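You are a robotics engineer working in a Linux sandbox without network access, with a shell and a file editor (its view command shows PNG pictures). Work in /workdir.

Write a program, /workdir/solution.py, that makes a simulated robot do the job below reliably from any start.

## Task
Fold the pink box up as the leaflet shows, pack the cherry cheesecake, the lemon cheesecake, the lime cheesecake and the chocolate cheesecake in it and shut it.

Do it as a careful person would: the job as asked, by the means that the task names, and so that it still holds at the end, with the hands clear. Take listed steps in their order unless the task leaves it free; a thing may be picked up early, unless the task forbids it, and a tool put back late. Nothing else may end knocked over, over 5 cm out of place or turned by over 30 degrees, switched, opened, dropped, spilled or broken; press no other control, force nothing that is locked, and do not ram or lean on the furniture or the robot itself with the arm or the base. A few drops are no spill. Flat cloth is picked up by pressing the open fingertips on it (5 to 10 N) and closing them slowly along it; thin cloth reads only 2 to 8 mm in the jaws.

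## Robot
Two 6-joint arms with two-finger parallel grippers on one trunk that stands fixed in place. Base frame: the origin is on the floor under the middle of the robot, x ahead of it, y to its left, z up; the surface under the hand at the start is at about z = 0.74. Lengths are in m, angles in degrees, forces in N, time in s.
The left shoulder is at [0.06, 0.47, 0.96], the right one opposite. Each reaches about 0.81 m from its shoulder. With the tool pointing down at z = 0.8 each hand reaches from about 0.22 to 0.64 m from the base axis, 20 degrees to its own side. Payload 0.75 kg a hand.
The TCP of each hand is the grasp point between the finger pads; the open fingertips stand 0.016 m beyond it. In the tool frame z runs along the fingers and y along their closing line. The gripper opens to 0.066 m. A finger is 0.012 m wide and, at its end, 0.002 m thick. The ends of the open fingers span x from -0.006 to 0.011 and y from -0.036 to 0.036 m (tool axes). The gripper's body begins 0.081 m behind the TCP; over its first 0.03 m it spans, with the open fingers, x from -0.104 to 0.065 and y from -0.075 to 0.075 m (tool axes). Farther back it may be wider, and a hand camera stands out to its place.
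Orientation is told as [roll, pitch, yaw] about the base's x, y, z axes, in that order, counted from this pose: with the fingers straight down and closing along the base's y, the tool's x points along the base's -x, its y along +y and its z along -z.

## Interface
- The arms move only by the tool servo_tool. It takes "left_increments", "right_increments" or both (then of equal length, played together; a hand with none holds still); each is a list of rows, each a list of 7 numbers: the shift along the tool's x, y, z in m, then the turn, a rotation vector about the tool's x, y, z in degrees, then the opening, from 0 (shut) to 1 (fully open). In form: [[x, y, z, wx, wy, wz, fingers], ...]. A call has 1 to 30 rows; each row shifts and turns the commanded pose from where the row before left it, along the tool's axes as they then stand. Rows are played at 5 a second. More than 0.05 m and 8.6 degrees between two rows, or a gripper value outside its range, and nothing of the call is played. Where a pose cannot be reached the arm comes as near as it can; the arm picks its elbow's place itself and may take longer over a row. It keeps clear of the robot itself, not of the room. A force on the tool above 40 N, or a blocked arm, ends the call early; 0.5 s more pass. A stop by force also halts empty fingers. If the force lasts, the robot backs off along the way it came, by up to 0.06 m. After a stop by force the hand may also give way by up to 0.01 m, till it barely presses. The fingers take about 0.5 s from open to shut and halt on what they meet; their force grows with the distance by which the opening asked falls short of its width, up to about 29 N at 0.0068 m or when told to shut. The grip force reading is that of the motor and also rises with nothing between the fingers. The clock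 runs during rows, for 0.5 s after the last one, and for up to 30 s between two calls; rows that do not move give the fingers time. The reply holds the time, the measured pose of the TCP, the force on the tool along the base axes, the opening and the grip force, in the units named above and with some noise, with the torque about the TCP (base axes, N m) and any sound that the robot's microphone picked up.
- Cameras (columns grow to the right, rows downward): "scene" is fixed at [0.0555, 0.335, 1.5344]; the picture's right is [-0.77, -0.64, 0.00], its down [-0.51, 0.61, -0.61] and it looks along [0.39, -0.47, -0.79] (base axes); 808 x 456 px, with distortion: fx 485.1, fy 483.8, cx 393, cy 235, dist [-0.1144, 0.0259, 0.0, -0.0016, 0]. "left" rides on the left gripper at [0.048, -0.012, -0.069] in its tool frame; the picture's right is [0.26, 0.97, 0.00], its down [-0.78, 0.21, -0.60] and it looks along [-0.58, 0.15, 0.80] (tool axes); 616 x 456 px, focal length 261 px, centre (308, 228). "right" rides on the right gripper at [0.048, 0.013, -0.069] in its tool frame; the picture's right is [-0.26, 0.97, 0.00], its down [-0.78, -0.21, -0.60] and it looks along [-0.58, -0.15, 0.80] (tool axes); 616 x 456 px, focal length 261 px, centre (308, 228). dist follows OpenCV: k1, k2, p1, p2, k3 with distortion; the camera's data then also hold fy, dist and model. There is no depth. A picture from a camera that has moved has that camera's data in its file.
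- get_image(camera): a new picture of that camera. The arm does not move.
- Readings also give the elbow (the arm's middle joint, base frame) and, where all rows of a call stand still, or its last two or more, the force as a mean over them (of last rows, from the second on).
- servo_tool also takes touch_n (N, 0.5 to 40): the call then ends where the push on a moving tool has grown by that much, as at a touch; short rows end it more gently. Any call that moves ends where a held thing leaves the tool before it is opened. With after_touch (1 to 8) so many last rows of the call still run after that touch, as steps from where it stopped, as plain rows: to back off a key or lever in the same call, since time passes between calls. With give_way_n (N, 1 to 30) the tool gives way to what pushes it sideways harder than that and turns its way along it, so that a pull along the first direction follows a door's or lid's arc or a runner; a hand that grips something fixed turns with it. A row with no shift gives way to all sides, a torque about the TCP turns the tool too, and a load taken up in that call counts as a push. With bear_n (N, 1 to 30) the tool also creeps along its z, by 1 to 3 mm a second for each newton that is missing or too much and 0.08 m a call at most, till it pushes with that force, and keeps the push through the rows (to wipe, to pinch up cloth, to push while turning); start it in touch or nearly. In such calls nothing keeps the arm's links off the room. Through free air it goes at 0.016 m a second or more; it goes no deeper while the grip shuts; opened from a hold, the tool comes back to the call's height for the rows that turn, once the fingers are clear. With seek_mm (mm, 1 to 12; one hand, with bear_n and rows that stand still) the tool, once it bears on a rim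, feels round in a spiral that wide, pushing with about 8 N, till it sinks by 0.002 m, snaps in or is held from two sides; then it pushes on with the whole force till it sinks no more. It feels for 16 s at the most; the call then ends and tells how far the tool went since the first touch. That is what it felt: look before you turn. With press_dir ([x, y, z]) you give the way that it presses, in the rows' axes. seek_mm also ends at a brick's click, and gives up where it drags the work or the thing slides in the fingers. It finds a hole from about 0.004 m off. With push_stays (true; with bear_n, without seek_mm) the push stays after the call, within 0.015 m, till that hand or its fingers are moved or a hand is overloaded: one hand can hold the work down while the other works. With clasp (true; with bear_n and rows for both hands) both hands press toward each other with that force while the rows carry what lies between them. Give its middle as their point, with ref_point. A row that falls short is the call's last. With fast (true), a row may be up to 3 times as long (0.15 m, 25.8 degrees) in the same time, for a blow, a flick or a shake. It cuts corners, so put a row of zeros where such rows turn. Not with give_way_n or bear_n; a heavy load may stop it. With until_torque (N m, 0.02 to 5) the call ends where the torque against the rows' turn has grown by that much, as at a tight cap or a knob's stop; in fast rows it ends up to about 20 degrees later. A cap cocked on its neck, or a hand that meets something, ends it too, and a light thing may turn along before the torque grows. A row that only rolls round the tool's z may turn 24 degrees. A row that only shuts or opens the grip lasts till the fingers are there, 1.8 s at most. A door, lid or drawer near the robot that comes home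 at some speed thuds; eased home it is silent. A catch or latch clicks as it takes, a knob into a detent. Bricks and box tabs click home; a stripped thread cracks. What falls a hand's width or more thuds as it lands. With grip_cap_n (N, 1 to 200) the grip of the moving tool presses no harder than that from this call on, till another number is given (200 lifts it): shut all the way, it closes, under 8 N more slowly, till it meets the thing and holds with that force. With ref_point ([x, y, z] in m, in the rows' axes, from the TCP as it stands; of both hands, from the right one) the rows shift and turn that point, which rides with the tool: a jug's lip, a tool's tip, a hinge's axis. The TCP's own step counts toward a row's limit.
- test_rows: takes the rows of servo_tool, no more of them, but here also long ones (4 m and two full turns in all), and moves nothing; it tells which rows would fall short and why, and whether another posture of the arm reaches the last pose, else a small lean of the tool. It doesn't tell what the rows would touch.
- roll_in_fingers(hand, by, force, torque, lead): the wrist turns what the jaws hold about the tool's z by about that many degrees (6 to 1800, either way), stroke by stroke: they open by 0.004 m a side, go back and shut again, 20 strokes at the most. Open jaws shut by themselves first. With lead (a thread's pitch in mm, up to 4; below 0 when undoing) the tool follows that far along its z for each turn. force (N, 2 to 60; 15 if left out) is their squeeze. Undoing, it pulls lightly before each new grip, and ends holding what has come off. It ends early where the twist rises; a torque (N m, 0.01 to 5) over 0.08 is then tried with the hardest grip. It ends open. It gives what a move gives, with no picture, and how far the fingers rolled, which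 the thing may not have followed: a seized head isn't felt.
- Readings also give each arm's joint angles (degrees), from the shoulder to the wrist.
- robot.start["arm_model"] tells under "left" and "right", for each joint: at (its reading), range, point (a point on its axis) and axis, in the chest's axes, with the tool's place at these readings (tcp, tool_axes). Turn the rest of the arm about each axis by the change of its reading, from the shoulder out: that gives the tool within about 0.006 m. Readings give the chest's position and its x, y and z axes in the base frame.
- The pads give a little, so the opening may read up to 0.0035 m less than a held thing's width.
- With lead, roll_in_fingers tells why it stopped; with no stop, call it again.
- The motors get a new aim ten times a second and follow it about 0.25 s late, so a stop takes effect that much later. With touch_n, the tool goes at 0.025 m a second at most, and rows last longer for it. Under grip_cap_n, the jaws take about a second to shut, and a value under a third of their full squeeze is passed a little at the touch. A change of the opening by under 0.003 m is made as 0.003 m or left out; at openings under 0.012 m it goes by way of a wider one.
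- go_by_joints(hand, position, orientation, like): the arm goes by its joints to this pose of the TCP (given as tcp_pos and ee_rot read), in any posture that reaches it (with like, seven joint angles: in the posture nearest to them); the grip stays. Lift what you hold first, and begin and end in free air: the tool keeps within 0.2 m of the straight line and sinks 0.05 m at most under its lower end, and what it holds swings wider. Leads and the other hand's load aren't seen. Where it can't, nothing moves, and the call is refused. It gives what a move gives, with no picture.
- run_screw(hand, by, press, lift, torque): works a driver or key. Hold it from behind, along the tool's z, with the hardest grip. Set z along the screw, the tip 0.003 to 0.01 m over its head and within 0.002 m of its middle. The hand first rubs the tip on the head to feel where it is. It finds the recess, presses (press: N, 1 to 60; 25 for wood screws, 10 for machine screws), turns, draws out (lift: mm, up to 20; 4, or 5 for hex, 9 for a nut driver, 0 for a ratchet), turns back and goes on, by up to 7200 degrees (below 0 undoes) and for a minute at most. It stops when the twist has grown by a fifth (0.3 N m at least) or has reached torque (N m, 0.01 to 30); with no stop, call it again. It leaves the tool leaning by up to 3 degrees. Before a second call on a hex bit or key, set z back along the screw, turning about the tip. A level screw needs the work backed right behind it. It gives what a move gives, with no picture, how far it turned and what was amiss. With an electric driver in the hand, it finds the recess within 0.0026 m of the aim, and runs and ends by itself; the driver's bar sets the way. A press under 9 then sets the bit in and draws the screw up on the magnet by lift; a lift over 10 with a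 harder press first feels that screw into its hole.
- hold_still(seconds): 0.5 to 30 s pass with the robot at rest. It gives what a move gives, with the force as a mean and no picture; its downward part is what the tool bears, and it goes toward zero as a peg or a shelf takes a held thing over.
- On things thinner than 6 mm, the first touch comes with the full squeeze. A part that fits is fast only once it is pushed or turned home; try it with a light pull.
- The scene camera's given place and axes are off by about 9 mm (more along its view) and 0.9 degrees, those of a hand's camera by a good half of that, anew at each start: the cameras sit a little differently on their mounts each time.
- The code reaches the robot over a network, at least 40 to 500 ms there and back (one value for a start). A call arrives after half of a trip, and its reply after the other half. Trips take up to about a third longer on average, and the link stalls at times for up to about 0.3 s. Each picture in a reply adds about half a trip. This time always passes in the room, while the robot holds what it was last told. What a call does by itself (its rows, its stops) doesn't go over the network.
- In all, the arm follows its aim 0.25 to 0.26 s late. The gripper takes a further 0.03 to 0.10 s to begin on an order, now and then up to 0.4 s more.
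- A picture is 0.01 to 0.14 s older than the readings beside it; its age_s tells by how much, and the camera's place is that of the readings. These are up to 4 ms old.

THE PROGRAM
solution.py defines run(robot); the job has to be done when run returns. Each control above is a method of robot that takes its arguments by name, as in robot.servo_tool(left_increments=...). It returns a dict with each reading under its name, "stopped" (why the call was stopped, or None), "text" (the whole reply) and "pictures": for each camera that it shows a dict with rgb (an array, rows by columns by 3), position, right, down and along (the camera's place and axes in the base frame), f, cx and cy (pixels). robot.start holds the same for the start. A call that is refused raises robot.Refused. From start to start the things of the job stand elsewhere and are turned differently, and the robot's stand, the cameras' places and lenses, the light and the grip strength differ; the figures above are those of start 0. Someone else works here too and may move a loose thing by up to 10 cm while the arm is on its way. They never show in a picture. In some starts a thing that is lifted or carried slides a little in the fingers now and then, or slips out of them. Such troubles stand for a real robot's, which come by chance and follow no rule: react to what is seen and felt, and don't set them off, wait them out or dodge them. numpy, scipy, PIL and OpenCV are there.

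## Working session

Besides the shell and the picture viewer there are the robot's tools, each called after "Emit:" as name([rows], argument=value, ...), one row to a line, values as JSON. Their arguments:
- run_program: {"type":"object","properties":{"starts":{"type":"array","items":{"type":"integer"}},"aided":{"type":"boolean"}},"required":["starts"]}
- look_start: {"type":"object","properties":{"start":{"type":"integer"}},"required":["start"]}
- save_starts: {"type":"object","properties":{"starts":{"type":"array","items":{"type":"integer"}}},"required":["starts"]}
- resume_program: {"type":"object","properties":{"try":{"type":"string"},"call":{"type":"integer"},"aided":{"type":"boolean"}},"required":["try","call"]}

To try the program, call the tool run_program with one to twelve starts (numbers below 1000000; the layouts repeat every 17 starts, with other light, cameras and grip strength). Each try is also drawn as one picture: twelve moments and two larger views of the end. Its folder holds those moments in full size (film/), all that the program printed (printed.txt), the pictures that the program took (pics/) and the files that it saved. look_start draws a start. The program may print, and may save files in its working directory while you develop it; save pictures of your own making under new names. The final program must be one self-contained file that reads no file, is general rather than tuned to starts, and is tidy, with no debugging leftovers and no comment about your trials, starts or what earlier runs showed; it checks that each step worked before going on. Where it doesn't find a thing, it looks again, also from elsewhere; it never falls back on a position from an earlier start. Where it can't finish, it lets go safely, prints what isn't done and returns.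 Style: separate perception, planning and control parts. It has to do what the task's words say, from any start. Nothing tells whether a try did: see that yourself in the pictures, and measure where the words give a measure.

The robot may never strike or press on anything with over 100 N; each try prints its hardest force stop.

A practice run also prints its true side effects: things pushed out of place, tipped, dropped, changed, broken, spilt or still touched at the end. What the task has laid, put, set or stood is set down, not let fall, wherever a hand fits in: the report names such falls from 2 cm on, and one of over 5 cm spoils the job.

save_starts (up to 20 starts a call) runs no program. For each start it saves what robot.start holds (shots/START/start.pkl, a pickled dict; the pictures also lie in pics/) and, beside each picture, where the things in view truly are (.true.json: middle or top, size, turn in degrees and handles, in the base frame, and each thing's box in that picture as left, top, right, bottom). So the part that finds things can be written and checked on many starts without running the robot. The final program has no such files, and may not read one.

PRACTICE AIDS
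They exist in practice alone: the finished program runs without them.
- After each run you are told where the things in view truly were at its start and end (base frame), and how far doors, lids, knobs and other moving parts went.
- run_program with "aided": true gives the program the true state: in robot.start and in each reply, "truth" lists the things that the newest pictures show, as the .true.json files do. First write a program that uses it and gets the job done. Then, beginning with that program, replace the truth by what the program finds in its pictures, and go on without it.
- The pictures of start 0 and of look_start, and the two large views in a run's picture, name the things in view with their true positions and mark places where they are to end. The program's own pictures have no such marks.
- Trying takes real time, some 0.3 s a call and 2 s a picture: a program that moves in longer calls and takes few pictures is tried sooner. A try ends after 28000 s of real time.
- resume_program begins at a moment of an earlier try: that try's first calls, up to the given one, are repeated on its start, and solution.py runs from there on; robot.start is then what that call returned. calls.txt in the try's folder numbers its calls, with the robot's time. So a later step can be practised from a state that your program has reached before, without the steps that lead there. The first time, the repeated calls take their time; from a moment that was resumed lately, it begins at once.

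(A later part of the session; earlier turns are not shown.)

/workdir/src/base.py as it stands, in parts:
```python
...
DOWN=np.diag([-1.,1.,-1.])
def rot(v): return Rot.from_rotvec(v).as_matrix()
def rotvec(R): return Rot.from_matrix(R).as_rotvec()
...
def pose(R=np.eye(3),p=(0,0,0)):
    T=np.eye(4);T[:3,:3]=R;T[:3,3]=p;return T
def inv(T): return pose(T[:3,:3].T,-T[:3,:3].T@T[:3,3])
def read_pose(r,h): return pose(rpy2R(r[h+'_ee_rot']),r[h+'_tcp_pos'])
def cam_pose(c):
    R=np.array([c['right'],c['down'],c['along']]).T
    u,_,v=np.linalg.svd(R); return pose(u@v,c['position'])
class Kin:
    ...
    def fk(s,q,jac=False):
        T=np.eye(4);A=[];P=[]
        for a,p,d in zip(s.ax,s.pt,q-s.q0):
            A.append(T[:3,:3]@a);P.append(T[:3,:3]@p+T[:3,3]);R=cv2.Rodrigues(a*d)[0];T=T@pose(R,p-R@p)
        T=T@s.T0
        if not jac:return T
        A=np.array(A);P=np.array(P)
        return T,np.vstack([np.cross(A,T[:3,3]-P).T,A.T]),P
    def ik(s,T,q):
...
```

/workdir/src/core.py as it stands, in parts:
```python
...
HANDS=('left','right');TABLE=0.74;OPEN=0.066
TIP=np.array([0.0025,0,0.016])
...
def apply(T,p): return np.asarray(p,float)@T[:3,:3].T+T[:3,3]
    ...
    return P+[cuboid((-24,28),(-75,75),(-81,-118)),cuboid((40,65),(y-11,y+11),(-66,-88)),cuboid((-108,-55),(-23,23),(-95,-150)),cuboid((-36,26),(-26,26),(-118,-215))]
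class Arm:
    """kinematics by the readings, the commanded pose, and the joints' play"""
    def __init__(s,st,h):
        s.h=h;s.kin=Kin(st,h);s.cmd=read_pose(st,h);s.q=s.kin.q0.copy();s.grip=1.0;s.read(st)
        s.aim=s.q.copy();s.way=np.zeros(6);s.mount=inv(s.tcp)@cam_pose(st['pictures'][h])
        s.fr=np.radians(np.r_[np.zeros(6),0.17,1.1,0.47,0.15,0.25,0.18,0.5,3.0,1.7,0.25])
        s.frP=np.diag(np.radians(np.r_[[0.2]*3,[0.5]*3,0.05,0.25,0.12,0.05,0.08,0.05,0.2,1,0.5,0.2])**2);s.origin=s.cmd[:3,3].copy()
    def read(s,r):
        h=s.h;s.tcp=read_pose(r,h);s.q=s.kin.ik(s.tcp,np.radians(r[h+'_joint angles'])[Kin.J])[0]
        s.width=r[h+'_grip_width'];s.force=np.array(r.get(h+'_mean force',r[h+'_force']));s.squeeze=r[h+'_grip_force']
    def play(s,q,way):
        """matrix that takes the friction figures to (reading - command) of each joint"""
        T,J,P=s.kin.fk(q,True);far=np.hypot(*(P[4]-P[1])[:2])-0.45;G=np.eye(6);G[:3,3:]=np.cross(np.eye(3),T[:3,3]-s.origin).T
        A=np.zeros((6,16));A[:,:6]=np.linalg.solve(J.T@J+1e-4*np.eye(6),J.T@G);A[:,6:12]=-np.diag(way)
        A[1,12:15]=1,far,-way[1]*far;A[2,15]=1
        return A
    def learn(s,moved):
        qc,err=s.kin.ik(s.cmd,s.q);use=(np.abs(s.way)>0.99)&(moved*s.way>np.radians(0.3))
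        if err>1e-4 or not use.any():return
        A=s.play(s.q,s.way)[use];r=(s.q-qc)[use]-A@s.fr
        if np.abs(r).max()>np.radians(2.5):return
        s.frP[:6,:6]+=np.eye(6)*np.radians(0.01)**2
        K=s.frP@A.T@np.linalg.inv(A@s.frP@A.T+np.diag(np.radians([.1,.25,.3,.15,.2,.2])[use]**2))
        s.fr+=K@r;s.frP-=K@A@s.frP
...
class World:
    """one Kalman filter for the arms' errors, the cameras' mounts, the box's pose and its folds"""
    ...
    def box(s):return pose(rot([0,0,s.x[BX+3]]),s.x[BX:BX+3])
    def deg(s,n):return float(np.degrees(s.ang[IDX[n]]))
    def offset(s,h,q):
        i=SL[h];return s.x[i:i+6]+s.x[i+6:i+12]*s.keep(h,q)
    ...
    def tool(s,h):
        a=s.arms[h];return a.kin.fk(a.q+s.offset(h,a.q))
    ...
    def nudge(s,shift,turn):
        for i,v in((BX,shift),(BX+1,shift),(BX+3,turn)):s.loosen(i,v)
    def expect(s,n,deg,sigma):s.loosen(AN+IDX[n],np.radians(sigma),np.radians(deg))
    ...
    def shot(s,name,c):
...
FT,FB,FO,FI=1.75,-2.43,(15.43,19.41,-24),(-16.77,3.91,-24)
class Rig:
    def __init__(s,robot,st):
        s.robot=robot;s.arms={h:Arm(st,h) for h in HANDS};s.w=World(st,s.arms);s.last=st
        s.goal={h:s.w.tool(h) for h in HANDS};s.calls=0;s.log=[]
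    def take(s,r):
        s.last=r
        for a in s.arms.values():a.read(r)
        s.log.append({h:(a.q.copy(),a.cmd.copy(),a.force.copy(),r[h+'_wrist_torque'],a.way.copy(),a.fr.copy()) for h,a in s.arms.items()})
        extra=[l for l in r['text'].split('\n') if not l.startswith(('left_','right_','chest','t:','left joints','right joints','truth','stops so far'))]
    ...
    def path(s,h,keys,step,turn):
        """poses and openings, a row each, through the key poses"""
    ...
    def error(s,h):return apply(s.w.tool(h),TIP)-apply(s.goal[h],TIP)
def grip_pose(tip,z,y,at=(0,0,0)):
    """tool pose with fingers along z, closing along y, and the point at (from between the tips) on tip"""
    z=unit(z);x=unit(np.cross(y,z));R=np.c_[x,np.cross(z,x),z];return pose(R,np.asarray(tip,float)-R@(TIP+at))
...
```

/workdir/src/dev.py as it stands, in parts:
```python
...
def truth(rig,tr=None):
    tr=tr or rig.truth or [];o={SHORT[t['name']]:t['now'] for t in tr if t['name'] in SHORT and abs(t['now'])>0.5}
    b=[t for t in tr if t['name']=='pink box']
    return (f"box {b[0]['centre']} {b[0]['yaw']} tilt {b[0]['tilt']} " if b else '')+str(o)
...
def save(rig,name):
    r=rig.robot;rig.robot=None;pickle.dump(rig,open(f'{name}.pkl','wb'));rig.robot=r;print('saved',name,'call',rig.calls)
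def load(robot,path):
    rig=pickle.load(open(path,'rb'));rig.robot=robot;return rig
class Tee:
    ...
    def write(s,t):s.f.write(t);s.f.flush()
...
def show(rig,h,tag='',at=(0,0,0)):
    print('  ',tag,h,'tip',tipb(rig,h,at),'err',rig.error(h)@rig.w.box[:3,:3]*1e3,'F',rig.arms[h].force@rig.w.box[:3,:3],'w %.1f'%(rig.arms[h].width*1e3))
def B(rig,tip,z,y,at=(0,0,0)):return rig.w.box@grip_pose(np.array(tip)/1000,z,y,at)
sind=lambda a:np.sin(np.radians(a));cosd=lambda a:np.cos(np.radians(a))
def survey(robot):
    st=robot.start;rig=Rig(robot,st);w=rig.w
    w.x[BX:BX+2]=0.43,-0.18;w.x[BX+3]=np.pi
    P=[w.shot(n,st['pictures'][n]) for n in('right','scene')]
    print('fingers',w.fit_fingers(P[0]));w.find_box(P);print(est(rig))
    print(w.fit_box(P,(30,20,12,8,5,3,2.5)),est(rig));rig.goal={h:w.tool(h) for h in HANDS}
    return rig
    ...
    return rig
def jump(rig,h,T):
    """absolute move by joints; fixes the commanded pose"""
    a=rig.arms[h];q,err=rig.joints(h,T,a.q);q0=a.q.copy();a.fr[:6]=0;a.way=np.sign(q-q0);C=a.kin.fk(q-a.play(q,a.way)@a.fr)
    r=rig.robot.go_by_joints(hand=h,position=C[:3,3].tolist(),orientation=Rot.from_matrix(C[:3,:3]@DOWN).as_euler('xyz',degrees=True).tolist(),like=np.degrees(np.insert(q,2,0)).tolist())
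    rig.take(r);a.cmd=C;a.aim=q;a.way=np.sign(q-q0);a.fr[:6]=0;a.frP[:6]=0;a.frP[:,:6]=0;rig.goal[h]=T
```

View /workdir/start0/pics/000_scene.png

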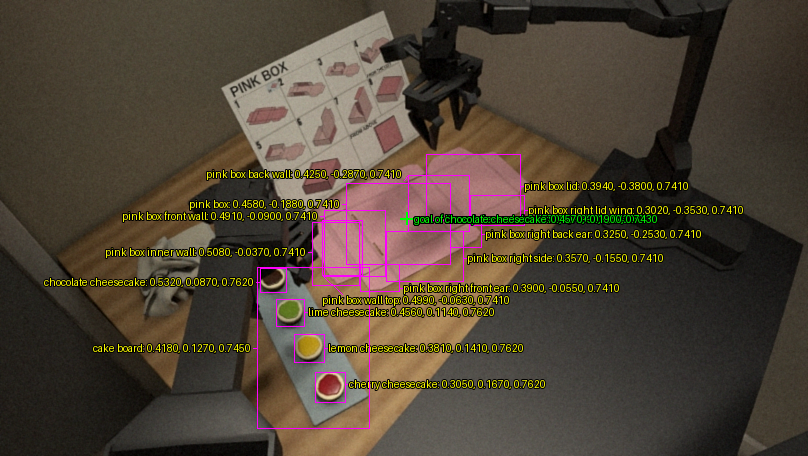

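```bash
cd /workdir; ls runs; ls tmp; cat tmp/mont.py; ls shots/0 shots/0/pics; python3 -c "
import json
t=json.load(open('shots/0/pics/000_scene.true.json'))
for x in (t if isinstance(t,list) else t.get('things',t)): print(x)
" | cut -c1-330
```

```text
002_start0
003_start0
003_start16
004_start16
005_start16
006_start16
007_start16
008_start16
009_start16
010_start16
011_start16
012_start16
013_start16
014_start16
015_start16
016_start16
017_start16
an1.py
an10.py
an2.py
an3.py
an4.py
an5.py
an6.py
an7.py
an8.py
an9.py
cal.pkl
env.py
fing.py
geo.py
ik.py
m1.png
m2.png
mont.py
poses.npy
rect.py
scan1.py
import sys,glob,cv2,numpy as np
d=sys.argv[1];fs=sorted(glob.glob(d+'/v*.png'))
if len(sys.argv)>2 and sys.argv[2]!='all':fs=[fs[i] for i in eval('list(np.r_['+sys.argv[2]+'])') if i<len(fs)]
sc=float(sys.argv[3]) if len(sys.argv)>3 else 0.75;n=int(sys.argv[4]) if len(sys.argv)>4 else 4
ims=[]
for f in fs:
    im=cv2.imread(f)
    if im.shape[1]>616:
        t=im[:30,:300].copy();im=im[:,96:712].copy();im[:30,:300]=t
    ims.append(cv2.resize(im,None,fx=sc,fy=sc,interpolation=cv2.INTER_AREA if sc<1 else cv2.INTER_CUBIC))
while len(ims)%n:ims.append(ims[0]*0)
cv2.imwrite('tmp/m1.png',np.vstack([np.hstack(ims[i:i+n]) for i in range(0,len(ims),n)]))
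shots/0:
pics
start.pkl

shots/0/pics:
000_left.json
000_left.png
000_left.true.json
000_right.json
000_right.png
000_right.true.json
000_scene.json
000_scene.png
000_scene.true.json
{'name': 'pink box', 'centre': [0.458, -0.188, 0.741], 'size': [0.163, 0.158, 0.003], 'yaw': 162.0, 'tilt': 0, 'foot_top_z': [0.74, 0.743], 'box': [346, 183, 450, 264]}
{'name': 'cherry cheesecake', 'centre': [0.305, 0.167, 0.762], 'size': [0.048, 0.048, 0.024], 'yaw': -110.0, 'tilt': 0, 'foot_top_z': [0.75, 0.774], 'box': [315, 372, 345, 402]}
{'name': 'pink box inside', 'top': [0.457, -0.19, 0.743], 'size': [0.136, 0.121], 'yaw': 162.0}
{'name': 'lemon cheesecake', 'centre': [0.381, 0.141, 0.762], 'size': [0.048, 0.048, 0.024], 'yaw': -60.0, 'tilt': 0, 'foot_top_z': [0.75, 0.774], 'box': [294, 334, 324, 362]}
{'name': 'lime cheesecake', 'centre': [0.456, 0.114, 0.762], 'size': [0.048, 0.048, 0.024], 'yaw': -10.0, 'tilt': 0, 'foot_top_z': [0.75, 0.774], 'box': [276, 299, 304, 326]}
{'name': 'chocolate cheesecake', 'centre': [0.532, 0.087, 0.762], 'size': [0.048, 0.048, 0.024], 'yaw': 40.0, 'tilt': 0, 'foot_top_z': [0.75, 0.774], 'box': [260, 268, 286, 292]}
{'name': 'cake board', 'centre': [0.418, 0.127, 0.745], 'size': [0.1, 0.32, 0.01], 'yaw': -110.0, 'tilt': 0, 'foot_top_z': [0.74, 0.75], 'box': [257, 267, 369, 428]}
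{'name': 'pink box right side', 'centre': [0.357, -0.155, 0.741], 'moves': 'turns', 'axis': [0.31, 0.95, 0.0], 'pivot': [0.381, -0.162, 0.741], 'now': -0.0, 'shut_open': [90.0, 0.0], 'box': [386, 231, 463, 281]}
{'name': 'pink box right back ear', 'centre': [0.325, -0.253, 0.741], 'handles': [[0.322, -0.274, 0.741]], 'moves': 'turns', 'axis': [-0.95, 0.31, 0.0], 'pivot': [0.333, -0.226, 0.741], 'now': 0.0, 'shut_open': [90.0, 0.0], 'box': [450, 222, 481, 247]}
{'name': 'pink box back wall', 'centre': [0.425, -0.287, 0.741], 'moves': 'turns', 'axis': [-0.95, 0.31, 0.0], 'pivot': [0.433, -0.263, 0.741], 'now': -0.0, 'shut_open': [90.0, 0.0], 'box': [408, 175, 469, 231]}
{'name': 'pink box right front ear', 'centre': [0.39, -0.055, 0.741], 'handles': [[0.402, -0.035, 0.741]], 'moves': 'turns', 'axis': [0.95, -0.31, 0.0], 'pivot': [0.38, -0.083, 0.741], 'now': -0.0, 'shut_open': [90.0, 0.0], 'box': [360, 264, 399, 291]}
{'name': 'pink box front wall', 'centre': [0.491, -0.09, 0.741], 'moves': 'turns', 'axis': [0.95, -0.31, 0.0], 'pivot': [0.483, -0.113, 0.741], 'now': -0.0, 'shut_open': [90.0, 0.0], 'box': [324, 210, 385, 276]}
{'name': 'pink box inner wall', 'centre': [0.508, -0.037, 0.741], 'handles': [[0.513, -0.022, 0.741]], 'moves': 'turns', 'axis': [0.95, -0.31, 0.0], 'pivot': [0.5, -0.06, 0.741], 'now': 0.0, 'shut_open': [90.0, 0.0], 'box': [312, 222, 359, 285]}
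{'name': 'pink box right lid wing', 'centre': [0.302, -0.353, 0.741], 'handles': [[0.285, -0.359, 0.741]], 'moves': 'turns', 'axis': [0.31, 0.95, 0.0], 'pivot': [0.321, -0.356, 0.741], 'now': 0.0, 'shut_open': [90.0, 0.0], 'box': [470, 195, 524, 225]}
{'name': 'pink box wall top', 'centre': [0.499, -0.063, 0.741], 'moves': 'turns', 'axis': [0.95, -0.31, 0.0], 'pivot': [0.498, -0.066, 0.741], 'now': -0.0, 'shut_open': [90.0, 0.0], 'box': [322, 220, 362, 275]}
{'name': 'pink box lid', 'centre': [0.394, -0.38, 0.741], 'moves': 'turns', 'axis': [-0.95, 0.31, 0.0], 'pivot': [0.418, -0.31, 0.741], 'now': 0.0, 'shut_open': [90.0, 0.0], 'box': [426, 154, 520, 220]}
```

```bash
cd /workdir; ls pics start0 start0/pics; ls runs/002_start0 runs/002_start0/pics runs/003_start0 runs/003_start0/pics; cat tmp/rect.py | head -40
```

```text
pics:

start0:
pics

start0/pics:
000_left.json
000_left.png
000_right.json
000_right.png
000_scene.json
000_scene.png
runs/002_start0:
calls.txt
film
film.png
log.pkl
pics
printed.txt
solution.py

runs/002_start0/pics:
000_left.json
000_left.png
000_right.json
000_right.png
000_scene.json
000_scene.png
003_right.json
003_right.png
006_right.json
006_right.png
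009_right.json
009_right.png
011_right.json
011_right.png
014_right.json
014_right.png
016_right.json
016_right.png
019_right.json
019_right.png
021_right.json
021_right.png
024_right.json
024_right.png
026_right.json
026_right.png
029_right.json
029_right.png
030_scene.json
030_scene.png

runs/003_start0:
calls.txt
film
film.png
log.pkl
pics
printed.txt
solution.py

runs/003_start0/pics:
000_left.json
000_left.png
000_right.json
000_right.png
000_scene.json
000_scene.png
004_right.json
004_right.png
010_right.json
010_right.png
027_right.json
027_right.png
030_right.json
030_right.png
035_right.json
035_right.png
056_right.json
056_right.png
058_right.json
058_right.png
063_right.json
063_right.png
066_right.json
066_right.png
093_right.json
093_right.png
119_right.json
119_right.png
145_right.json
145_right.png
148_right.json
148_right.png
150_right.json
150_right.png
152_right.json
152_right.png
155_right.json
155_right.png
157_right.json
157_right.png
159_right.json
159_right.png
162_right.json
162_right.png
164_right.json
164_right.png
168_right.json
168_right.png
170_right.json
170_right.png
172_right.json
172_right.png
174_right.json
174_right.png
177_right.json
177_right.png
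179_left.json
179_left.png
181_left.json
181_left.png
183_left.json
183_left.png
186_left.json
186_left.png
201_left.json
201_left.png
203_left.json
203_left.png
209_left.json
209_left.png
211_left.json
211_left.png
213_left.json
213_left.png
215_left.json
215_left.png
217_left.json
217_left.png
219_left.json
219_left.png
238_left.json
238_left.png
262_left.json
262_left.png
285_left.json
285_left.png
309_left.json
309_left.png
311_left.json
311_left.png
313_left.json
313_left.png
315_left.json
315_left.png
317_left.json
317_left.png
320_left.json
320_left.png
322_left.json
322_left.png
324_left.json
324_left.png
326_left.json
326_left.png
329_left.json
329_left.png
331_left.json
331_left.png
334_left.json
334_left.png
336_left.json
336_left.png
338_left.json
338_left.png
import json,numpy as np,cv2
from scipy.optimize import least_squares
from scipy.spatial.transform import Rotation as Rot
# hand-picked correspondences: picture 024 (1.5x montage coordinates)
im=cv2.imread('runs/002_start0/pics/024_right.png')
pts={(130.7,75.75):(1343,97),(130.7,-75.75):(1556,110),(81.5,79):(1338,168),(81.5,-79):(1546,182),(-81.5,79):(1328,380),(-81.5,-79):(1512,398),(77,276.2):(1081,157),(-77,276.2):(1098,351)}
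P=np.array([[x/1000,y/1000,0] for x,y in pts]);U=(np.array(list(pts.values()),float)-[924,0]+.5)/1.5-.5
K=np.array([[261.1,0,307.5],[0,261.1,227.5],[0,0,1]])
ok,rv,tv=cv2.solvePnP(P,U,K,None)
print(cv2.projectPoints(P,rv,tv,K,None)[0][:,0]-U)
s=3.4
gx,gy=np.meshgrid(np.arange(-200*s,330*s)/s,np.arange(-140*s,140*s)/s)
G=np.stack([-gy,gx,gx*0],-1).reshape(-1,3)/1000
uv=cv2.projectPoints(G,rv,tv,K,None)[0].reshape(gx.shape+(2,)).astype(np.float32)
o=cv2.remap(im,uv[...,0],uv[...,1],cv2.INTER_CUBIC)
for v in range(-200,330,20):
    cv2.line(o,(int((v+200)*s),0),(int((v+200)*s),12),(255,255,255));cv2.putText(o,str(v),(int((v+200)*s)-12,25),0,.4,(255,255,255))
for v in range(-140,140,20):
    cv2.line(o,(0,int((v+140)*s)),(12,int((v+140)*s)),(255,255,255));cv2.putText(o,str(-v),(14,int((v+140)*s)+4),0,.4,(255,255,255))
cv2.imwrite('tmp/m1.png',o)
```

```bash
cd /workdir; python3 - <<'E'
import cv2,glob,numpy as np
fs=sorted(glob.glob('runs/002_start0/pics/*_right.png'))
ims=[cv2.resize(cv2.imread(f),None,fx=.6,fy=.6) for f in fs[:12]]
cv2.imwrite('tmp/m1.png',np.vstack([np.hstack(ims[i:i+4]) for i in range(0,12,4)]))
E
```

```text
(no output)
```

View /workdir/tmp/m1.png

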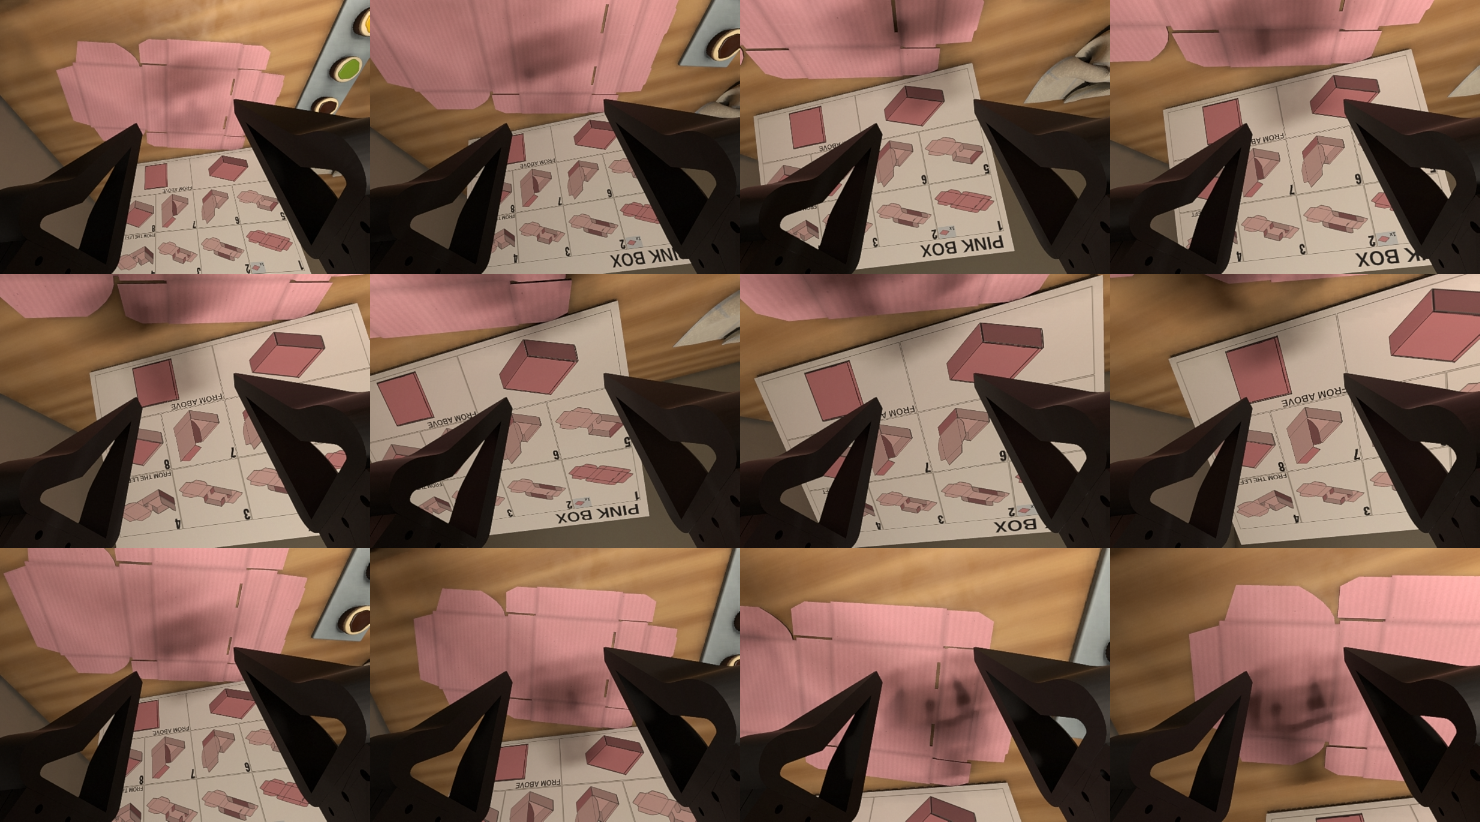

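```bash
cd /workdir; cat > tmp/lay.py <<'E'
import sys;sys.path.insert(0,'src')
from core import *
import json,glob
out=[]
for k in range(17):
    T={}
    for f in glob.glob(f'shots/{k}/pics/*.true.json'):
        t=json.load(open(f))
        for x in (t if isinstance(t,list) else t.get('things',t)):T[x['name']]=x
    b=T['pink box'];bd=T.get('cake board');cakes={n.split()[0]:T[n]['centre'][:2] for n in T if 'cheesecake' in n}
    s=f"{k:2d} box {b['centre'][:2]} {b['yaw']%360:.0f}"
    if bd:
        a=np.radians(bd['yaw']);c=np.array(bd['centre'][:2]);n=np.array([np.cos(a),np.sin(a)]);n*=np.sign(n[1])
        Y=min((c@n-0.05-0.025-(0.41+dx)*n[0])/n[1]-0.186 for dx in(-.08,.08))
        s+=f" board {c} {np.degrees(np.arctan2(n[1],n[0]))-90:.0f} Ymax {Y:.3f}"
    print(s,cakes,[n for n in T if 'box' not in n and 'cake' not in n])
E
python3 tmp/lay.py; python3 - <<'E'
import cv2,numpy as np
ims=[cv2.resize(cv2.imread(f'/workdir/shots/{k}/pics/000_scene.png')[:,100:700],None,fx=.62,fy=.62,interpolation=cv2.INTER_AREA) for k in (1,2,3,5,6,8,9,11,12,13,14,15)]
cv2.imwrite('/workdir/tmp/m1.png',np.vstack([np.hstack(ims[i:i+4]) for i in range(0,12,4)]))
E
```

```text
 0 box [0.458, -0.188] 162 board [0.418 0.127] -20 Ymax -0.165 {'cherry': [0.305, 0.167], 'lemon': [0.381, 0.141], 'lime': [0.456, 0.114], 'chocolate': [0.532, 0.087]} []
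 1 box [0.435, -0.234] 168 board [0.48  0.083] -2 Ymax -0.178 {'cherry': [0.36, 0.087], 'lemon': [0.44, 0.085], 'lime': [0.52, 0.082], 'chocolate': [0.6, 0.079]} []
 2 box [0.412, -0.209] 155 {'cherry': [0.296, 0.044], 'lemon': [0.375, 0.053], 'lime': [0.455, 0.061], 'chocolate': [0.534, 0.069]} []
 3 box [0.395, -0.093] 195 board [0.43  0.152] -14 Ymax -0.126 {'cherry': [0.547, 0.123], 'lemon': [0.469, 0.143], 'lime': [0.391, 0.162], 'chocolate': [0.314, 0.181]} []
 4 box [0.416, -0.178] 192 board [0.499 0.074] -8 Ymax -0.186 {'cherry': [0.618, 0.057], 'lemon': [0.539, 0.069], 'lime': [0.459, 0.08], 'chocolate': [0.38, 0.091]} []
 5 box [0.499, -0.268] 184 board [0.413 0.04 ] -9 Ymax -0.234 {'cherry': [0.295, 0.059], 'lemon': [0.374, 0.046], 'lime': [0.453, 0.034], 'chocolate': [0.532, 0.021]} []
 6 box [0.414, -0.237] 155 {'cherry': [0.317, 0.056], 'lemon': [0.395, 0.073], 'lime': [0.473, 0.09], 'chocolate': [0.551, 0.107]} []
 7 box [0.418, -0.184] 168 board [0.398 0.116] 10 Ymax -0.158 {'cherry': [0.28, 0.096], 'lemon': [0.359, 0.109], 'lime': [0.438, 0.123], 'chocolate': [0.517, 0.136]} []
 8 box [0.498, -0.206] 194 board [0.444 0.098] -2 Ymax -0.165 {'cherry': [0.324, 0.104], 'lemon': [0.404, 0.1], 'lime': [0.484, 0.097], 'chocolate': [0.564, 0.093]} []
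 9 box [0.382, -0.115] 165 {'cherry': [0.353, 0.173], 'lemon': [0.429, 0.148], 'lime': [0.505, 0.123], 'chocolate': [0.581, 0.098]} []
10 box [0.397, -0.239] 168 {'cherry': [0.517, 0.116], 'lemon': [0.443, 0.084], 'lime': [0.37, 0.051], 'chocolate': [0.297, 0.019]} []
11 box [0.373, -0.142] 181 board [0.42  0.166] -7 Ymax -0.104 {'cherry': [0.301, 0.18], 'lemon': [0.381, 0.171], 'lime': [0.46, 0.161], 'chocolate': [0.539, 0.152]} []
12 box [0.522, -0.201] 168 {'cherry': [0.381, 0.143], 'lemon': [0.46, 0.134]} []
13 box [0.401, -0.135] 169 board [0.445 0.173] -5 Ymax -0.092 {'cherry': [0.565, 0.162], 'lemon': [0.485, 0.169], 'lime': [0.406, 0.177], 'chocolate': [0.326, 0.184]} []
14 box [0.36, -0.215] 167 board [0.425 0.052] -27 Ymax -0.251 {'cherry': [0.533, -0.002], 'lemon': [0.461, 0.034], 'lime': [0.39, 0.069], 'chocolate': [0.318, 0.105]} []
15 box [0.42, -0.208] 205 board [0.416 0.068] 5 Ymax -0.201 {'cherry': [0.296, 0.058], 'lemon': [0.376, 0.065], 'lime': [0.456, 0.071], 'chocolate': [0.536, 0.077]} []
16 box [0.397, -0.145] 186 board [0.41  0.132] 3 Ymax -0.133 {'cherry': [0.29, 0.126], 'lemon': [0.37, 0.13], 'lime': [0.45, 0.133], 'chocolate': [0.529, 0.137]} ['cheesecloth']
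```

View /workdir/tmp/m1.png

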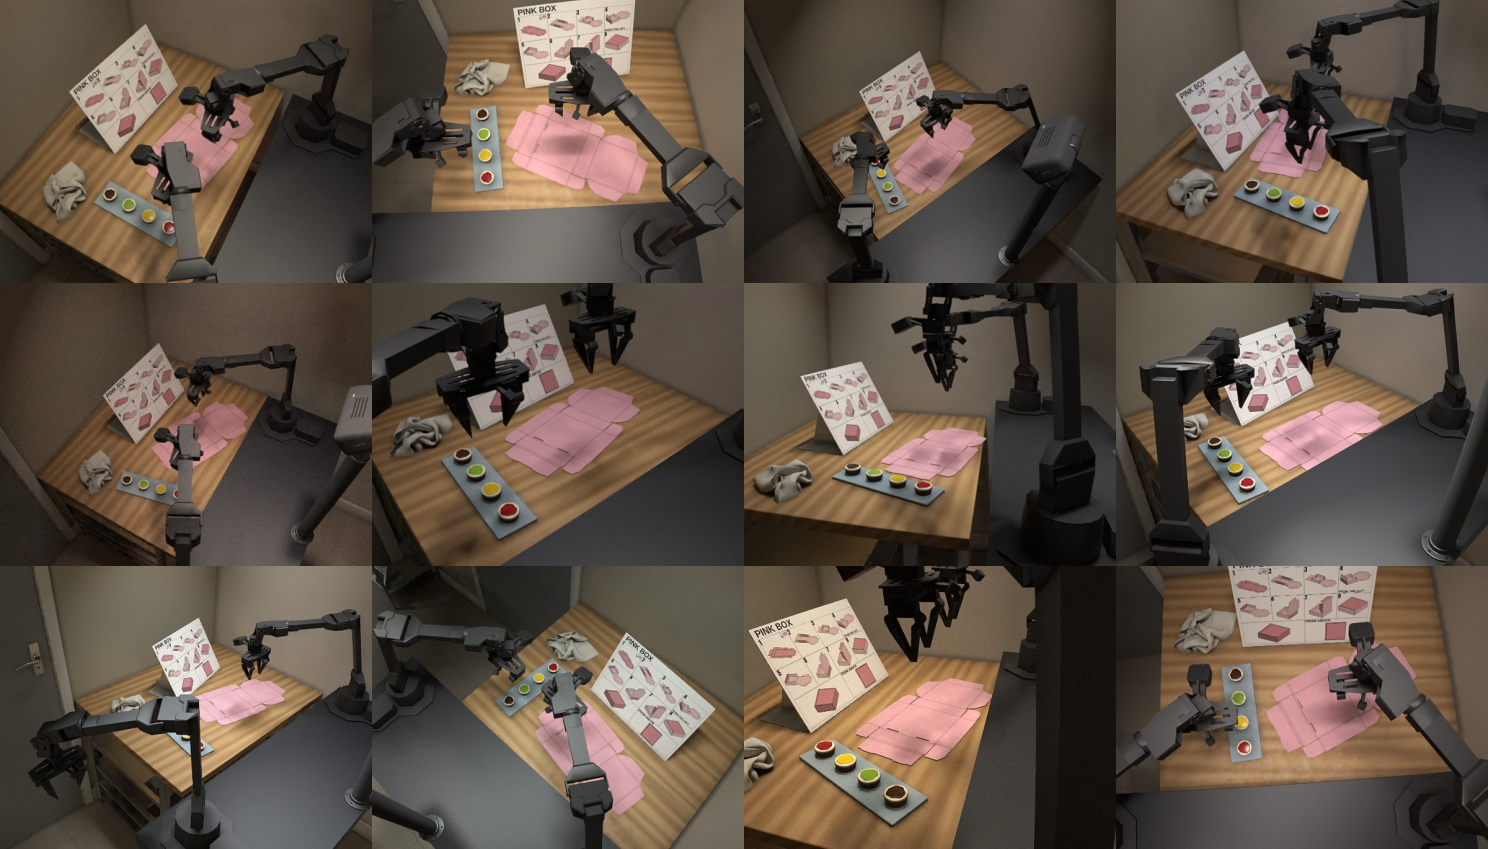

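```bash
cd /workdir; python3 - <<'E'
s=open('src/core.py').read()
a=s.index('class Arm:');b=s.index("SL={")
s=s[:a]+'''STIFF=np.array([165.,210,300,80,150,13])
class Arm:
    """kinematics by the readings, the commanded pose, and the joints' play"""
    def __init__(s,st,h):
        s.h=h;s.kin=Kin(st,h);s.cmd=read_pose(st,h);s.q=s.kin.q0.copy();s.grip=1.0;s.read(st)
        s.aim=s.q.copy();s.way=np.zeros(6);s.mount=inv(s.tcp)@cam_pose(st['pictures'][h]);s.push=np.zeros(6)
        s.fr=np.radians(np.r_[0,1.25,0.35,0,0,0,0.17,1.1,0.47,0.15,0.25,0.18,2.0,1.7])
        s.frP=np.diag(np.radians(np.r_[0.03,0.25,0.2,0.1,0.1,0.05,0.05,0.25,0.12,0.05,0.08,0.05,1,0.5])**2)
    def read(s,r):
        h=s.h;s.tcp=read_pose(r,h);s.q=s.kin.ik(s.tcp,np.radians(r[h+'_joint angles'])[Kin.J])[0]
        s.width=r[h+'_grip_width'];s.force=np.array(r.get(h+'_mean force',r[h+'_force']));s.squeeze=r[h+'_grip_force']
    def play(s,q,way):
        """matrix that takes the sag and friction figures to (reading - command) of each joint"""
        P=s.kin.fk(q,True)[2];far=np.hypot(*(P[4]-P[1])[:2])-0.45
        A=np.c_[np.eye(6),-np.diag(way),np.zeros((6,2))];A[1,12:]=far,-way[1]*far
        return A
    def command(s,q,push):
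        """pose to command so that the joints come to q and the tool pushes with this wrench"""
        s.way=np.clip(s.way+(q-s.aim)/np.radians(0.12),-1,1);s.aim=q;s.push=push
        return s.kin.fk(q-s.play(q,s.way)@s.fr+s.kin.fk(q,True)[1].T@push/STIFF)
    def learn(s,moved):
        qc,err=s.kin.ik(s.cmd,s.q);short=(s.aim-s.q)*s.way>np.radians(0.05)
        use=(np.abs(s.way)>0.99)&((moved*s.way>np.radians(0.3))|short)
        if err>1e-4 or not use.any():return
        A=s.play(s.q,s.way)[use];r=(s.q-qc)[use]-A@s.fr
        if np.abs(r).max()>np.radians(2.0):return
        s.frP+=np.diag(np.radians(np.r_[.01,.06,.04,.02,.02,.02,.01,.05,.03,.01,.01,.01,0,0])**2)
        K=s.frP@A.T@np.linalg.inv(A@s.frP@A.T+np.diag(np.radians([.06,.15,.15,.1,.1,.15])[use]**2))
        s.fr+=K@r;s.frP-=K@A@s.frP
'''+s[b:]
a=s.index('class Rig:');b=s.index("def grip_pose")
s=s[:a]+'''class Unreachable(Exception):pass
class Key:
    """a waypoint: true tool pose, jaw width (None keeps it), force to push with at a point of the tool"""
    def __init__(s,T,width=None,force=(0,0,0),at=(0,0,0),rows=0):
        s.T=T;s.width=width;s.push=np.r_[force,np.cross(T[:3,:3]@(TIP+at),force)];s.rows=rows
class Rig:
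    def __init__(s,robot,st):
        s.robot=robot;s.arms={h:Arm(st,h) for h in HANDS};s.w=World(st,s.arms);s.last=st
        s.goal={h:s.w.tool(h) for h in HANDS};s.calls=0;s.text=''
    def take(s,r):
        s.last=r;s.calls+=1
        for a in s.arms.values():a.read(r)
        extra=[l for l in r['text'].split('\\n') if not l.startswith(('left_','right_','chest','t:','left joints','right joints','truth','stops so far'))]
        s.text+=' '.join(extra)
        if extra or r['stopped']:print('  !',r['t'],extra)
        if r['stopped']:
            for h in HANDS:s.resync(h)
    def resync(s,h):
        a=s.arms[h];a.cmd=a.tcp.copy();a.aim=a.q.copy();a.push=np.zeros(6);s.goal[h]=s.w.tool(h)
    def look(s,name):
        r=s.robot.get_image(camera=name);s.calls+=1;s.truth=r.get('truth')
        return s.w.shot(name,r['pictures'][name])
    def joints(s,h,T,q):
        q,err=s.arms[h].kin.ik(T,q+s.w.offset(h,q))
        if err>2e-3:raise Unreachable(f'{h} cannot reach {T[:3,3].round(3)} {err:.3f}')
        return q-s.w.offset(h,q)
    def path(s,h,keys,step,turn):
        """poses, openings and pushes, a row each, through the keys"""
        a=s.arms[h];A,g0,p0=s.goal[h],a.grip,a.push;out=[]
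        for key in keys:
            if not isinstance(key,Key):key=Key(key)
            B=key.T;g=g0 if key.width is None else key.width/OPEN
            u,v=apply(A,TIP),apply(B,TIP);rv=rotvec(B[:3,:3]@A[:3,:3].T)
            n=int(np.ceil(max(np.linalg.norm(v-u)/step,np.degrees(np.linalg.norm(rv))/turn,np.linalg.norm((key.push-p0)[:3])/6,key.rows,1)))
            for t in np.arange(1,n+1)/n:
                R=rot(rv*t)@A[:3,:3];out.append((pose(R,u+(v-u)*t-R@TIP),g,p0+(key.push-p0)*t))
            A,g0,p0=B,g,key.push
        return out
    def rows(s,h,path):
        a=s.arms[h];rows=[];Q=[a.aim]
        for T,g,push in path:Q.append(s.joints(h,T,Q[-1]))
        for (T,g,push),q in zip(path,Q[1:]):
            C=a.command(q,push);D=inv(a.cmd)@C;v=rotvec(D[:3,:3])
            k=int(max(np.linalg.norm(D[:3,3])/0.049,np.degrees(np.linalg.norm(v))/8.5))+1
            for i in range(k):rows.append([float(x) for x in(*(rot(-v*i/k)@D[:3,3]/k),*np.degrees(v/k),np.clip(g,0,1))])
            a.cmd=C;a.grip=g;s.goal[h]=T
        return rows
    def move(s,step=0.03,turn=7,rest=1,free=False,opts={},**keys):
        q0={h:s.arms[h].q.copy() for h in keys};R={h:s.rows(h,s.path(h,k if isinstance(k,list) else [k],step,turn)) for h,k in keys.items()}
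        n=max(map(len,R.values()))+rest
        for h in R:R[h]+=[[0.]*6+[float(np.clip(s.arms[h].grip,0,1))]]*(n-len(R[h]))
        for i in range(0,n,30):
            s.take(s.robot.servo_tool(**{h+'_increments':R[h][i:i+30] for h in R},**opts))
            if s.last['stopped']:return False
        if free:
            for h in R:s.arms[h].learn(s.arms[h].q-q0[h])
        return True
    def error(s,h):return apply(s.w.tool(h),TIP)-apply(s.goal[h],TIP)
    def settle(s,h,tol=0.001,tries=3):
        """in free air: correct until the fingertips are at their goal"""
        for _ in range(tries):
            if np.linalg.norm(s.error(h))<tol:break
            s.arms[h].aim=s.arms[h].q.copy();s.move(free=True,**{h:s.goal[h]})
    def jump(s,h,T):
        """absolute move by joints; fixes the commanded pose"""
        a=s.arms[h];q0=a.q.copy();a.aim=q0;q=s.joints(h,T,q0);C=a.command(q,np.zeros(6))
        s.take(s.robot.go_by_joints(hand=h,position=C[:3,3].tolist(),orientation=Rot.from_matrix(C[:3,:3]@DOWN).as_euler('xyz',degrees=True).tolist(),like=np.degrees(np.insert(q,2,0)).tolist()))
        if not s.last['stopped']:a.cmd=C;s.goal[h]=T;a.learn(a.q-q0)
'''+s[b:]
open('src/core.py','w').write(s)
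d=open('src/dev.py').read()
d=d[:d.index('def jump')]
d=d.replace("sind=lambda a:np.sin(np.radians(a));cosd=lambda a:np.cos(np.radians(a))\n","")
open('src/dev.py','w').write(d)
s=open('src/base.py').read()
s=s.replace("def rot(v)","sind=lambda a:np.sin(np.radians(a));cosd=lambda a:np.cos(np.radians(a));tand=lambda a:np.tan(np.radians(a))\ndef rot(v)")
open('src/base.py','w').write(s)
E
cat > src/job.py <<'E'
from dev import *
UP=np.array([0.,0,1]);BLADE=1.75
def rest_angle(deg,held=0):return max(0,(0.60+0.06*min(1,held/30)**0.6)*(deg-12))
class Crease:
    """a fold whose parent lies flat: plane geometry (mm) of a hand that stands on the parent and pinches the panel's edge"""
    def __init__(s,name,hinge,out,length,sign,tilt=45,inset=26):
        s.name=name;s.hinge=np.array([*hinge,0.]);s.out=np.array([*out,0.]);s.L=length;s.sign=sign;s.tilt=tilt;s.inset=inset
    def corners(s,d,fold,roll):
        """panel corners from the standing finger: along the closing line, and up the fingers"""
        e=np.array([cosd(fold),sind(fold)]);n=np.array([e[1],-e[0]])*1.5
        X=np.array([n,s.L*e+n,s.L*e-n])+[d+BLADE,-1.5]
        return X@[cosd(roll),sind(roll)]-BLADE,X@[-sind(roll),cosd(roll)]
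    def width(s,d,fold,roll):
        a,b=s.corners(d,fold,roll);w=(a-np.maximum(b,0)*tand(5))[1:].max()
        return max(w,np.interp(0,b[:2],a[:2])) if b[1]>0 else w
    def roll(s,d,fold,depth):
        """roll at which the edge stands this far up the closing finger"""
        R=np.arange(-2,s.tilt+.1,.5);return float(np.interp(-depth,[-s.corners(d,fold,r)[1][1] for r in R],R))
    def key(s,box,d,roll,w,lift=0,press=0,ask=None,rows=0):
        c=s.out*cosd(roll)+UP*sind(roll);at=np.array([0,-s.sign*(w/2+BLADE)/1000,0])
        T=box@grip_pose((s.hinge-s.out*(d+BLADE)+UP*(3+lift))/1000,s.out*sind(roll)-UP*cosd(roll),s.sign*c,at)
        return Key(T,(w if ask is None else ask)/1000,-press*UP,at,rows)
CREASES={c.name:c for c in(Crease('sideL',(-81.5,0),(-1,0),49.2,-1),Crease('sideR',(81.5,0),(1,0),49.2,1),
    Crease('wingL',(-77.1,217),(-1,0),40.4,-1),Crease('wingR',(77.1,217),(1,0),40.4,1),
    Crease('flap',(0,276.2),(0,1),40.8,1),Crease('inner',(0,-134.8),(0,-1),47.7,1))}
class Job:
    def __init__(s,rig):s.rig=rig;s.w=rig.w
    def see(s,name,tag='',reaches=(20,12,8,5,3,2.5)):return see(s.rig,name,tag,reaches=reaches)
    def tip(s,h,at=(0,0,0)):return apply(inv(s.w.box),apply(s.w.tool(h),TIP+at))*1e3
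    def travel(s,h,key,height=90):
        """up, across and down to a key"""
        rig=s.rig;key=key if isinstance(key,Key) else Key(key);z=TABLE+height/1000
        def raised(T):return pose(T[:3,:3],T[:3,3]+UP*max(0,z-apply(T,TIP)[2]))
        ok=rig.move(free=True,**{h:[raised(rig.goal[h]),Key(raised(key.T),key.width),key]});return ok
    def stand(s,c,d,roll,w,press):
        """set the standing finger down; returns the box frame as felt"""
        rig=s.rig;h='right';B=s.w.box
        rig.move(right=c.key(B,d,roll,w,7),step=0.015,free=True);rig.settle(h);show(rig,h,'above')
        rig.move(right=[c.key(B,d,roll,w,0),c.key(B,d,roll,w,0,press)],step=0.003);show(rig,h,'pressed')
        return pose(B[:3,:3],B[:3,3]+np.clip(rig.error(h),-.004,.004))
    def lift_edge(s,c,press=22):
        rig=s.rig;h='right';a=rig.arms[h];d=min(20,61.3-c.L)
        s.travel(h,c.key(s.w.box,d,-2,66,30));s.see(h,c.name);B=s.stand(c,d,-2,66,press)
        w=c.width(d,0,-2);rig.move(right=c.key(B,d,-2,w,0,press,ask=0,rows=4),rest=3,opts=dict(grip_cap_n=15));show(rig,h,'pinched')
        folds=np.arange(4,80,4.);plan=[(f,c.roll(d,f,1.0)) for f in folds];plan=[(f,r) for f,r in plan if r<c.tilt]
        keys=[c.key(B,d,r,c.width(d,f,r),0,press,ask=0) for f,r in plan]
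        for i in range(0,len(keys),5):
            rig.move(right=keys[i:i+5]);f,r=plan[:i+5][-1];show(rig,h,f'{f} {r:.0f} w {c.width(d,f,r):.1f}')
        s.w.expect(c.name,f,5);s.see(h,'held');top=f;rest=rest_angle(top)
        back=[(f,r) for f,r in plan[::-2] if f>rest]
        rig.move(right=[c.key(B,d,r,c.width(d,f,r),0,press,ask=0) for f,r in back]);f,r=back[-1];show(rig,h,'back')
        w=c.width(d,f,r);rig.move(right=[c.key(B,d,r,w,1,0,ask=0),c.key(B,d,r,66,8)],opts=dict(grip_cap_n=200),step=0.004)
        s.w.expect(c.name,rest,6);s.w.nudge(0.004,0.03)
    def over_fold(s,c,target,held=0,press=20):
        rig=s.rig;h='right';f0=s.w.deg(c.name)
        d=min(c.inset,62.5-c.width(0,f0,0));s.travel(h,c.key(s.w.box,d,0,66,c.L*sind(f0)+15),0);s.see(h,c.name)
        f0=s.w.deg(c.name);d=min(c.inset,62.5-c.width(0,f0,0));B=s.stand(c,d,0,66,press);depth=c.corners(d,f0,0)[1][1]
        plan=[];last=66
        for f in np.arange(f0,target+.1,.5):
            r=c.roll(d,f,min(depth,25));w=c.width(d,f,r)
            if w<last-3.3 or plan and r>plan[-1][1]+7:plan.append((f,r,w));last=w if w<last-3.3 else last
        print('d',d,np.array(plan).round().astype(int).tolist())
        keys=[c.key(B,d,r,w,0,press,ask=w-1.5,rows=2) for f,r,w in plan]
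        for i in range(0,len(keys),4):
            rig.move(right=keys[i:i+4]);f,r,w=plan[:i+4][-1];show(rig,h,f'{f:.0f} {r:.0f} w {w:.1f} sq {rig.arms[h].squeeze}');rig.look(h);print(truth(rig))
        if held:rig.take(rig.robot.hold_still(seconds=held))
        rest=rest_angle(f,held);back=[p for p in plan[::-2] if p[0]>rest+10]
        rig.move(right=[c.key(B,d,r,w,0,press) for f,r,w in back]);f,r,w=back[-1];show(rig,h,'back')
        r2=max(0,min(r,rest-70));w2=min(66,c.width(d,rest,r2)+10)
        rig.move(right=[c.key(B,d,r,w,2,0),c.key(B,d,r2,w2,8,rows=4),c.key(B,d,r2,w2,65)],step=0.015)
        s.w.expect(c.name,rest,8);s.w.nudge(0.004,0.03);s.see(h,'done')
E
cat > solution.py <<'E'
import sys;sys.path.insert(0,'/workdir/src')
from job import *
def run(robot):
    rig=survey(robot);w=rig.w;j=Job(rig)
    rig.jump('left',grip_pose((0.33,0.2,1.0),(0,0,-1),(0,1,0)));rig.jump('right',B(rig,(0,100,170),(0,0,-1),(1,0,0)))
    j.see('right','',(40,30,20,12,8,5,3,2.5));save(rig,'a')
    for n in('sideL','sideR'):
        c=CREASES[n];j.lift_edge(c);save(rig,'b'+n);j.over_fold(c,150,5);save(rig,'c'+n)
E
```

```text
(no output)
```

Emit:
run_program(starts=[4], aided=true)

```text
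start 4: the program ran to its end; ended at 123 s after 74 calls; force stops 2, the hardest at 42 N; side effects: none; picture: runs/018_start4/film.png
truly, at the start (base frame, m): pink box middle [0.416, -0.178, 0.741], turned -168.0 degrees; cherry cheesecake middle [0.618, 0.057, 0.762], turned 82.0 degrees; pink box inside top [0.417, -0.18, 0.743], turned -168.0 degrees; lemon cheesecake middle [0.539, 0.069, 0.762], turned 132.0 degrees; lime cheesecake middle [0.459, 0.08, 0.762], turned -178.0 degrees; chocolate cheesecake middle [0.38, 0.091, 0.762], turned -128.0 degrees; pink box right side middle [0.313, -0.2, 0.741], turned to -0.0 degrees (shut 90.0, open 0.0); pink box inner wall middle [0.383, -0.022, 0.741], turned to 0.0 degrees (shut 90.0, open 0.0); pink box right back ear middle [0.334, -0.301, 0.741], turned to 0.0 degrees (shut 90.0, open 0.0); cake board middle [0.499, 0.074, 0.745], turned 82.0 degrees; pink box back wall middle [0.438, -0.279, 0.741], turned to -0.0 degrees (shut 90.0, open 0.0); pink box wall top middle [0.389, -0.049, 0.741], turned to -0.0 degrees (shut 90.0, open 0.0); pink box right front ear middle [0.291, -0.097, 0.741], turned to -0.0 degrees (shut 90.0, open 0.0); pink box front wall middle [0.395, -0.076, 0.741], turned to -0.0 degrees (shut 90.0, open 0.0); pink box left side middle [0.52, -0.156, 0.741], turned to -0.0 degrees (shut 90.0, open 0.0); pink box right lid wing middle [0.365, -0.399, 0.741], turned to 0.0 degrees (shut 90.0, open 0.0)
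truly, at the end (base frame, m): pink box middle [0.424, -0.183, 0.741], turned -166.0 degrees; cherry cheesecake middle [0.618, 0.057, 0.762], turned 82.0 degrees; pink box inside top [0.425, -0.185, 0.743], turned -166.0 degrees; lemon cheesecake middle [0.539, 0.069, 0.762], turned 132.0 degrees; lime cheesecake middle [0.459, 0.08, 0.762], turned -178.0 degrees; chocolate cheesecake middle [0.38, 0.091, 0.762], turned -128.0 degrees; pink box right side middle [0.322, -0.209, 0.742], turned to 1.3 degrees (shut 90.0, open 0.0); pink box right front ear middle [0.296, -0.107, 0.742], turned to 0.6 degrees (shut 90.0, open 0.0); pink box front wall middle [0.399, -0.083, 0.742], turned to 0.3 degrees (shut 90.0, open 0.0); pink box back wall middle [0.45, -0.284, 0.741], turned to 0.0 degrees (shut 90.0, open 0.0); pink box wall top middle [0.393, -0.056, 0.742], turned to -0.0 degrees (shut 90.0, open 0.0); pink box inner wall middle [0.386, -0.029, 0.742], turned to -0.0 degrees (shut 90.0, open 0.0); pink box left side middle [0.525, -0.158, 0.752], turned to 25.9 degrees (shut 90.0, open 0.0); pink box left front ear middle [0.499, -0.056, 0.752], turned to -0.0 degrees (shut 90.0, open 0.0); pink box left back ear middle [0.55, -0.258, 0.752], turned to 0.0 degrees (shut 90.0, open 0.0); pink box lid middle [0.474, -0.379, 0.741], turned to -0.0 degrees (shut 90.0, open 0.0)
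truly, parts that move: pink box right side turns from 90 (shut) to 0 (open) degrees: -0 at the start, -0.1 to 1.3 on the way, 1.3 at the end; pink box inner wall turns from 90 (shut) to 0 (open) degrees: 0 at the start, 0 to 0 on the way, -0 at the end; pink box right back ear turns from 90 (shut) to 0 (open) degrees: 0 at the start, 0 to 0.9 on the way, 0.9 at the end; pink box back wall turns from 90 (shut) to 0 (open) degrees: -0 at the start, -0 to 0.2 on the way, 0 at the end; pink box wall top turns from 90 (shut) to 0 (open) degrees: -0 at the start, -0.1 to -0 on the way, -0 at the end; pink box right front ear turns from 90 (shut) to 0 (open) degrees: -0 at the start, -0 to 0.6 on the way, 0.6 at the end; pink box front wall turns from 90 (shut) to 0 (open) degrees: -0 at the start, -0 to 0.5 on the way, 0.3 at the end; pink box left side turns from 90 (shut) to 0 (open) degrees: -0 at the start, -0 to 58.1 on the way, 25.9 at the end
```

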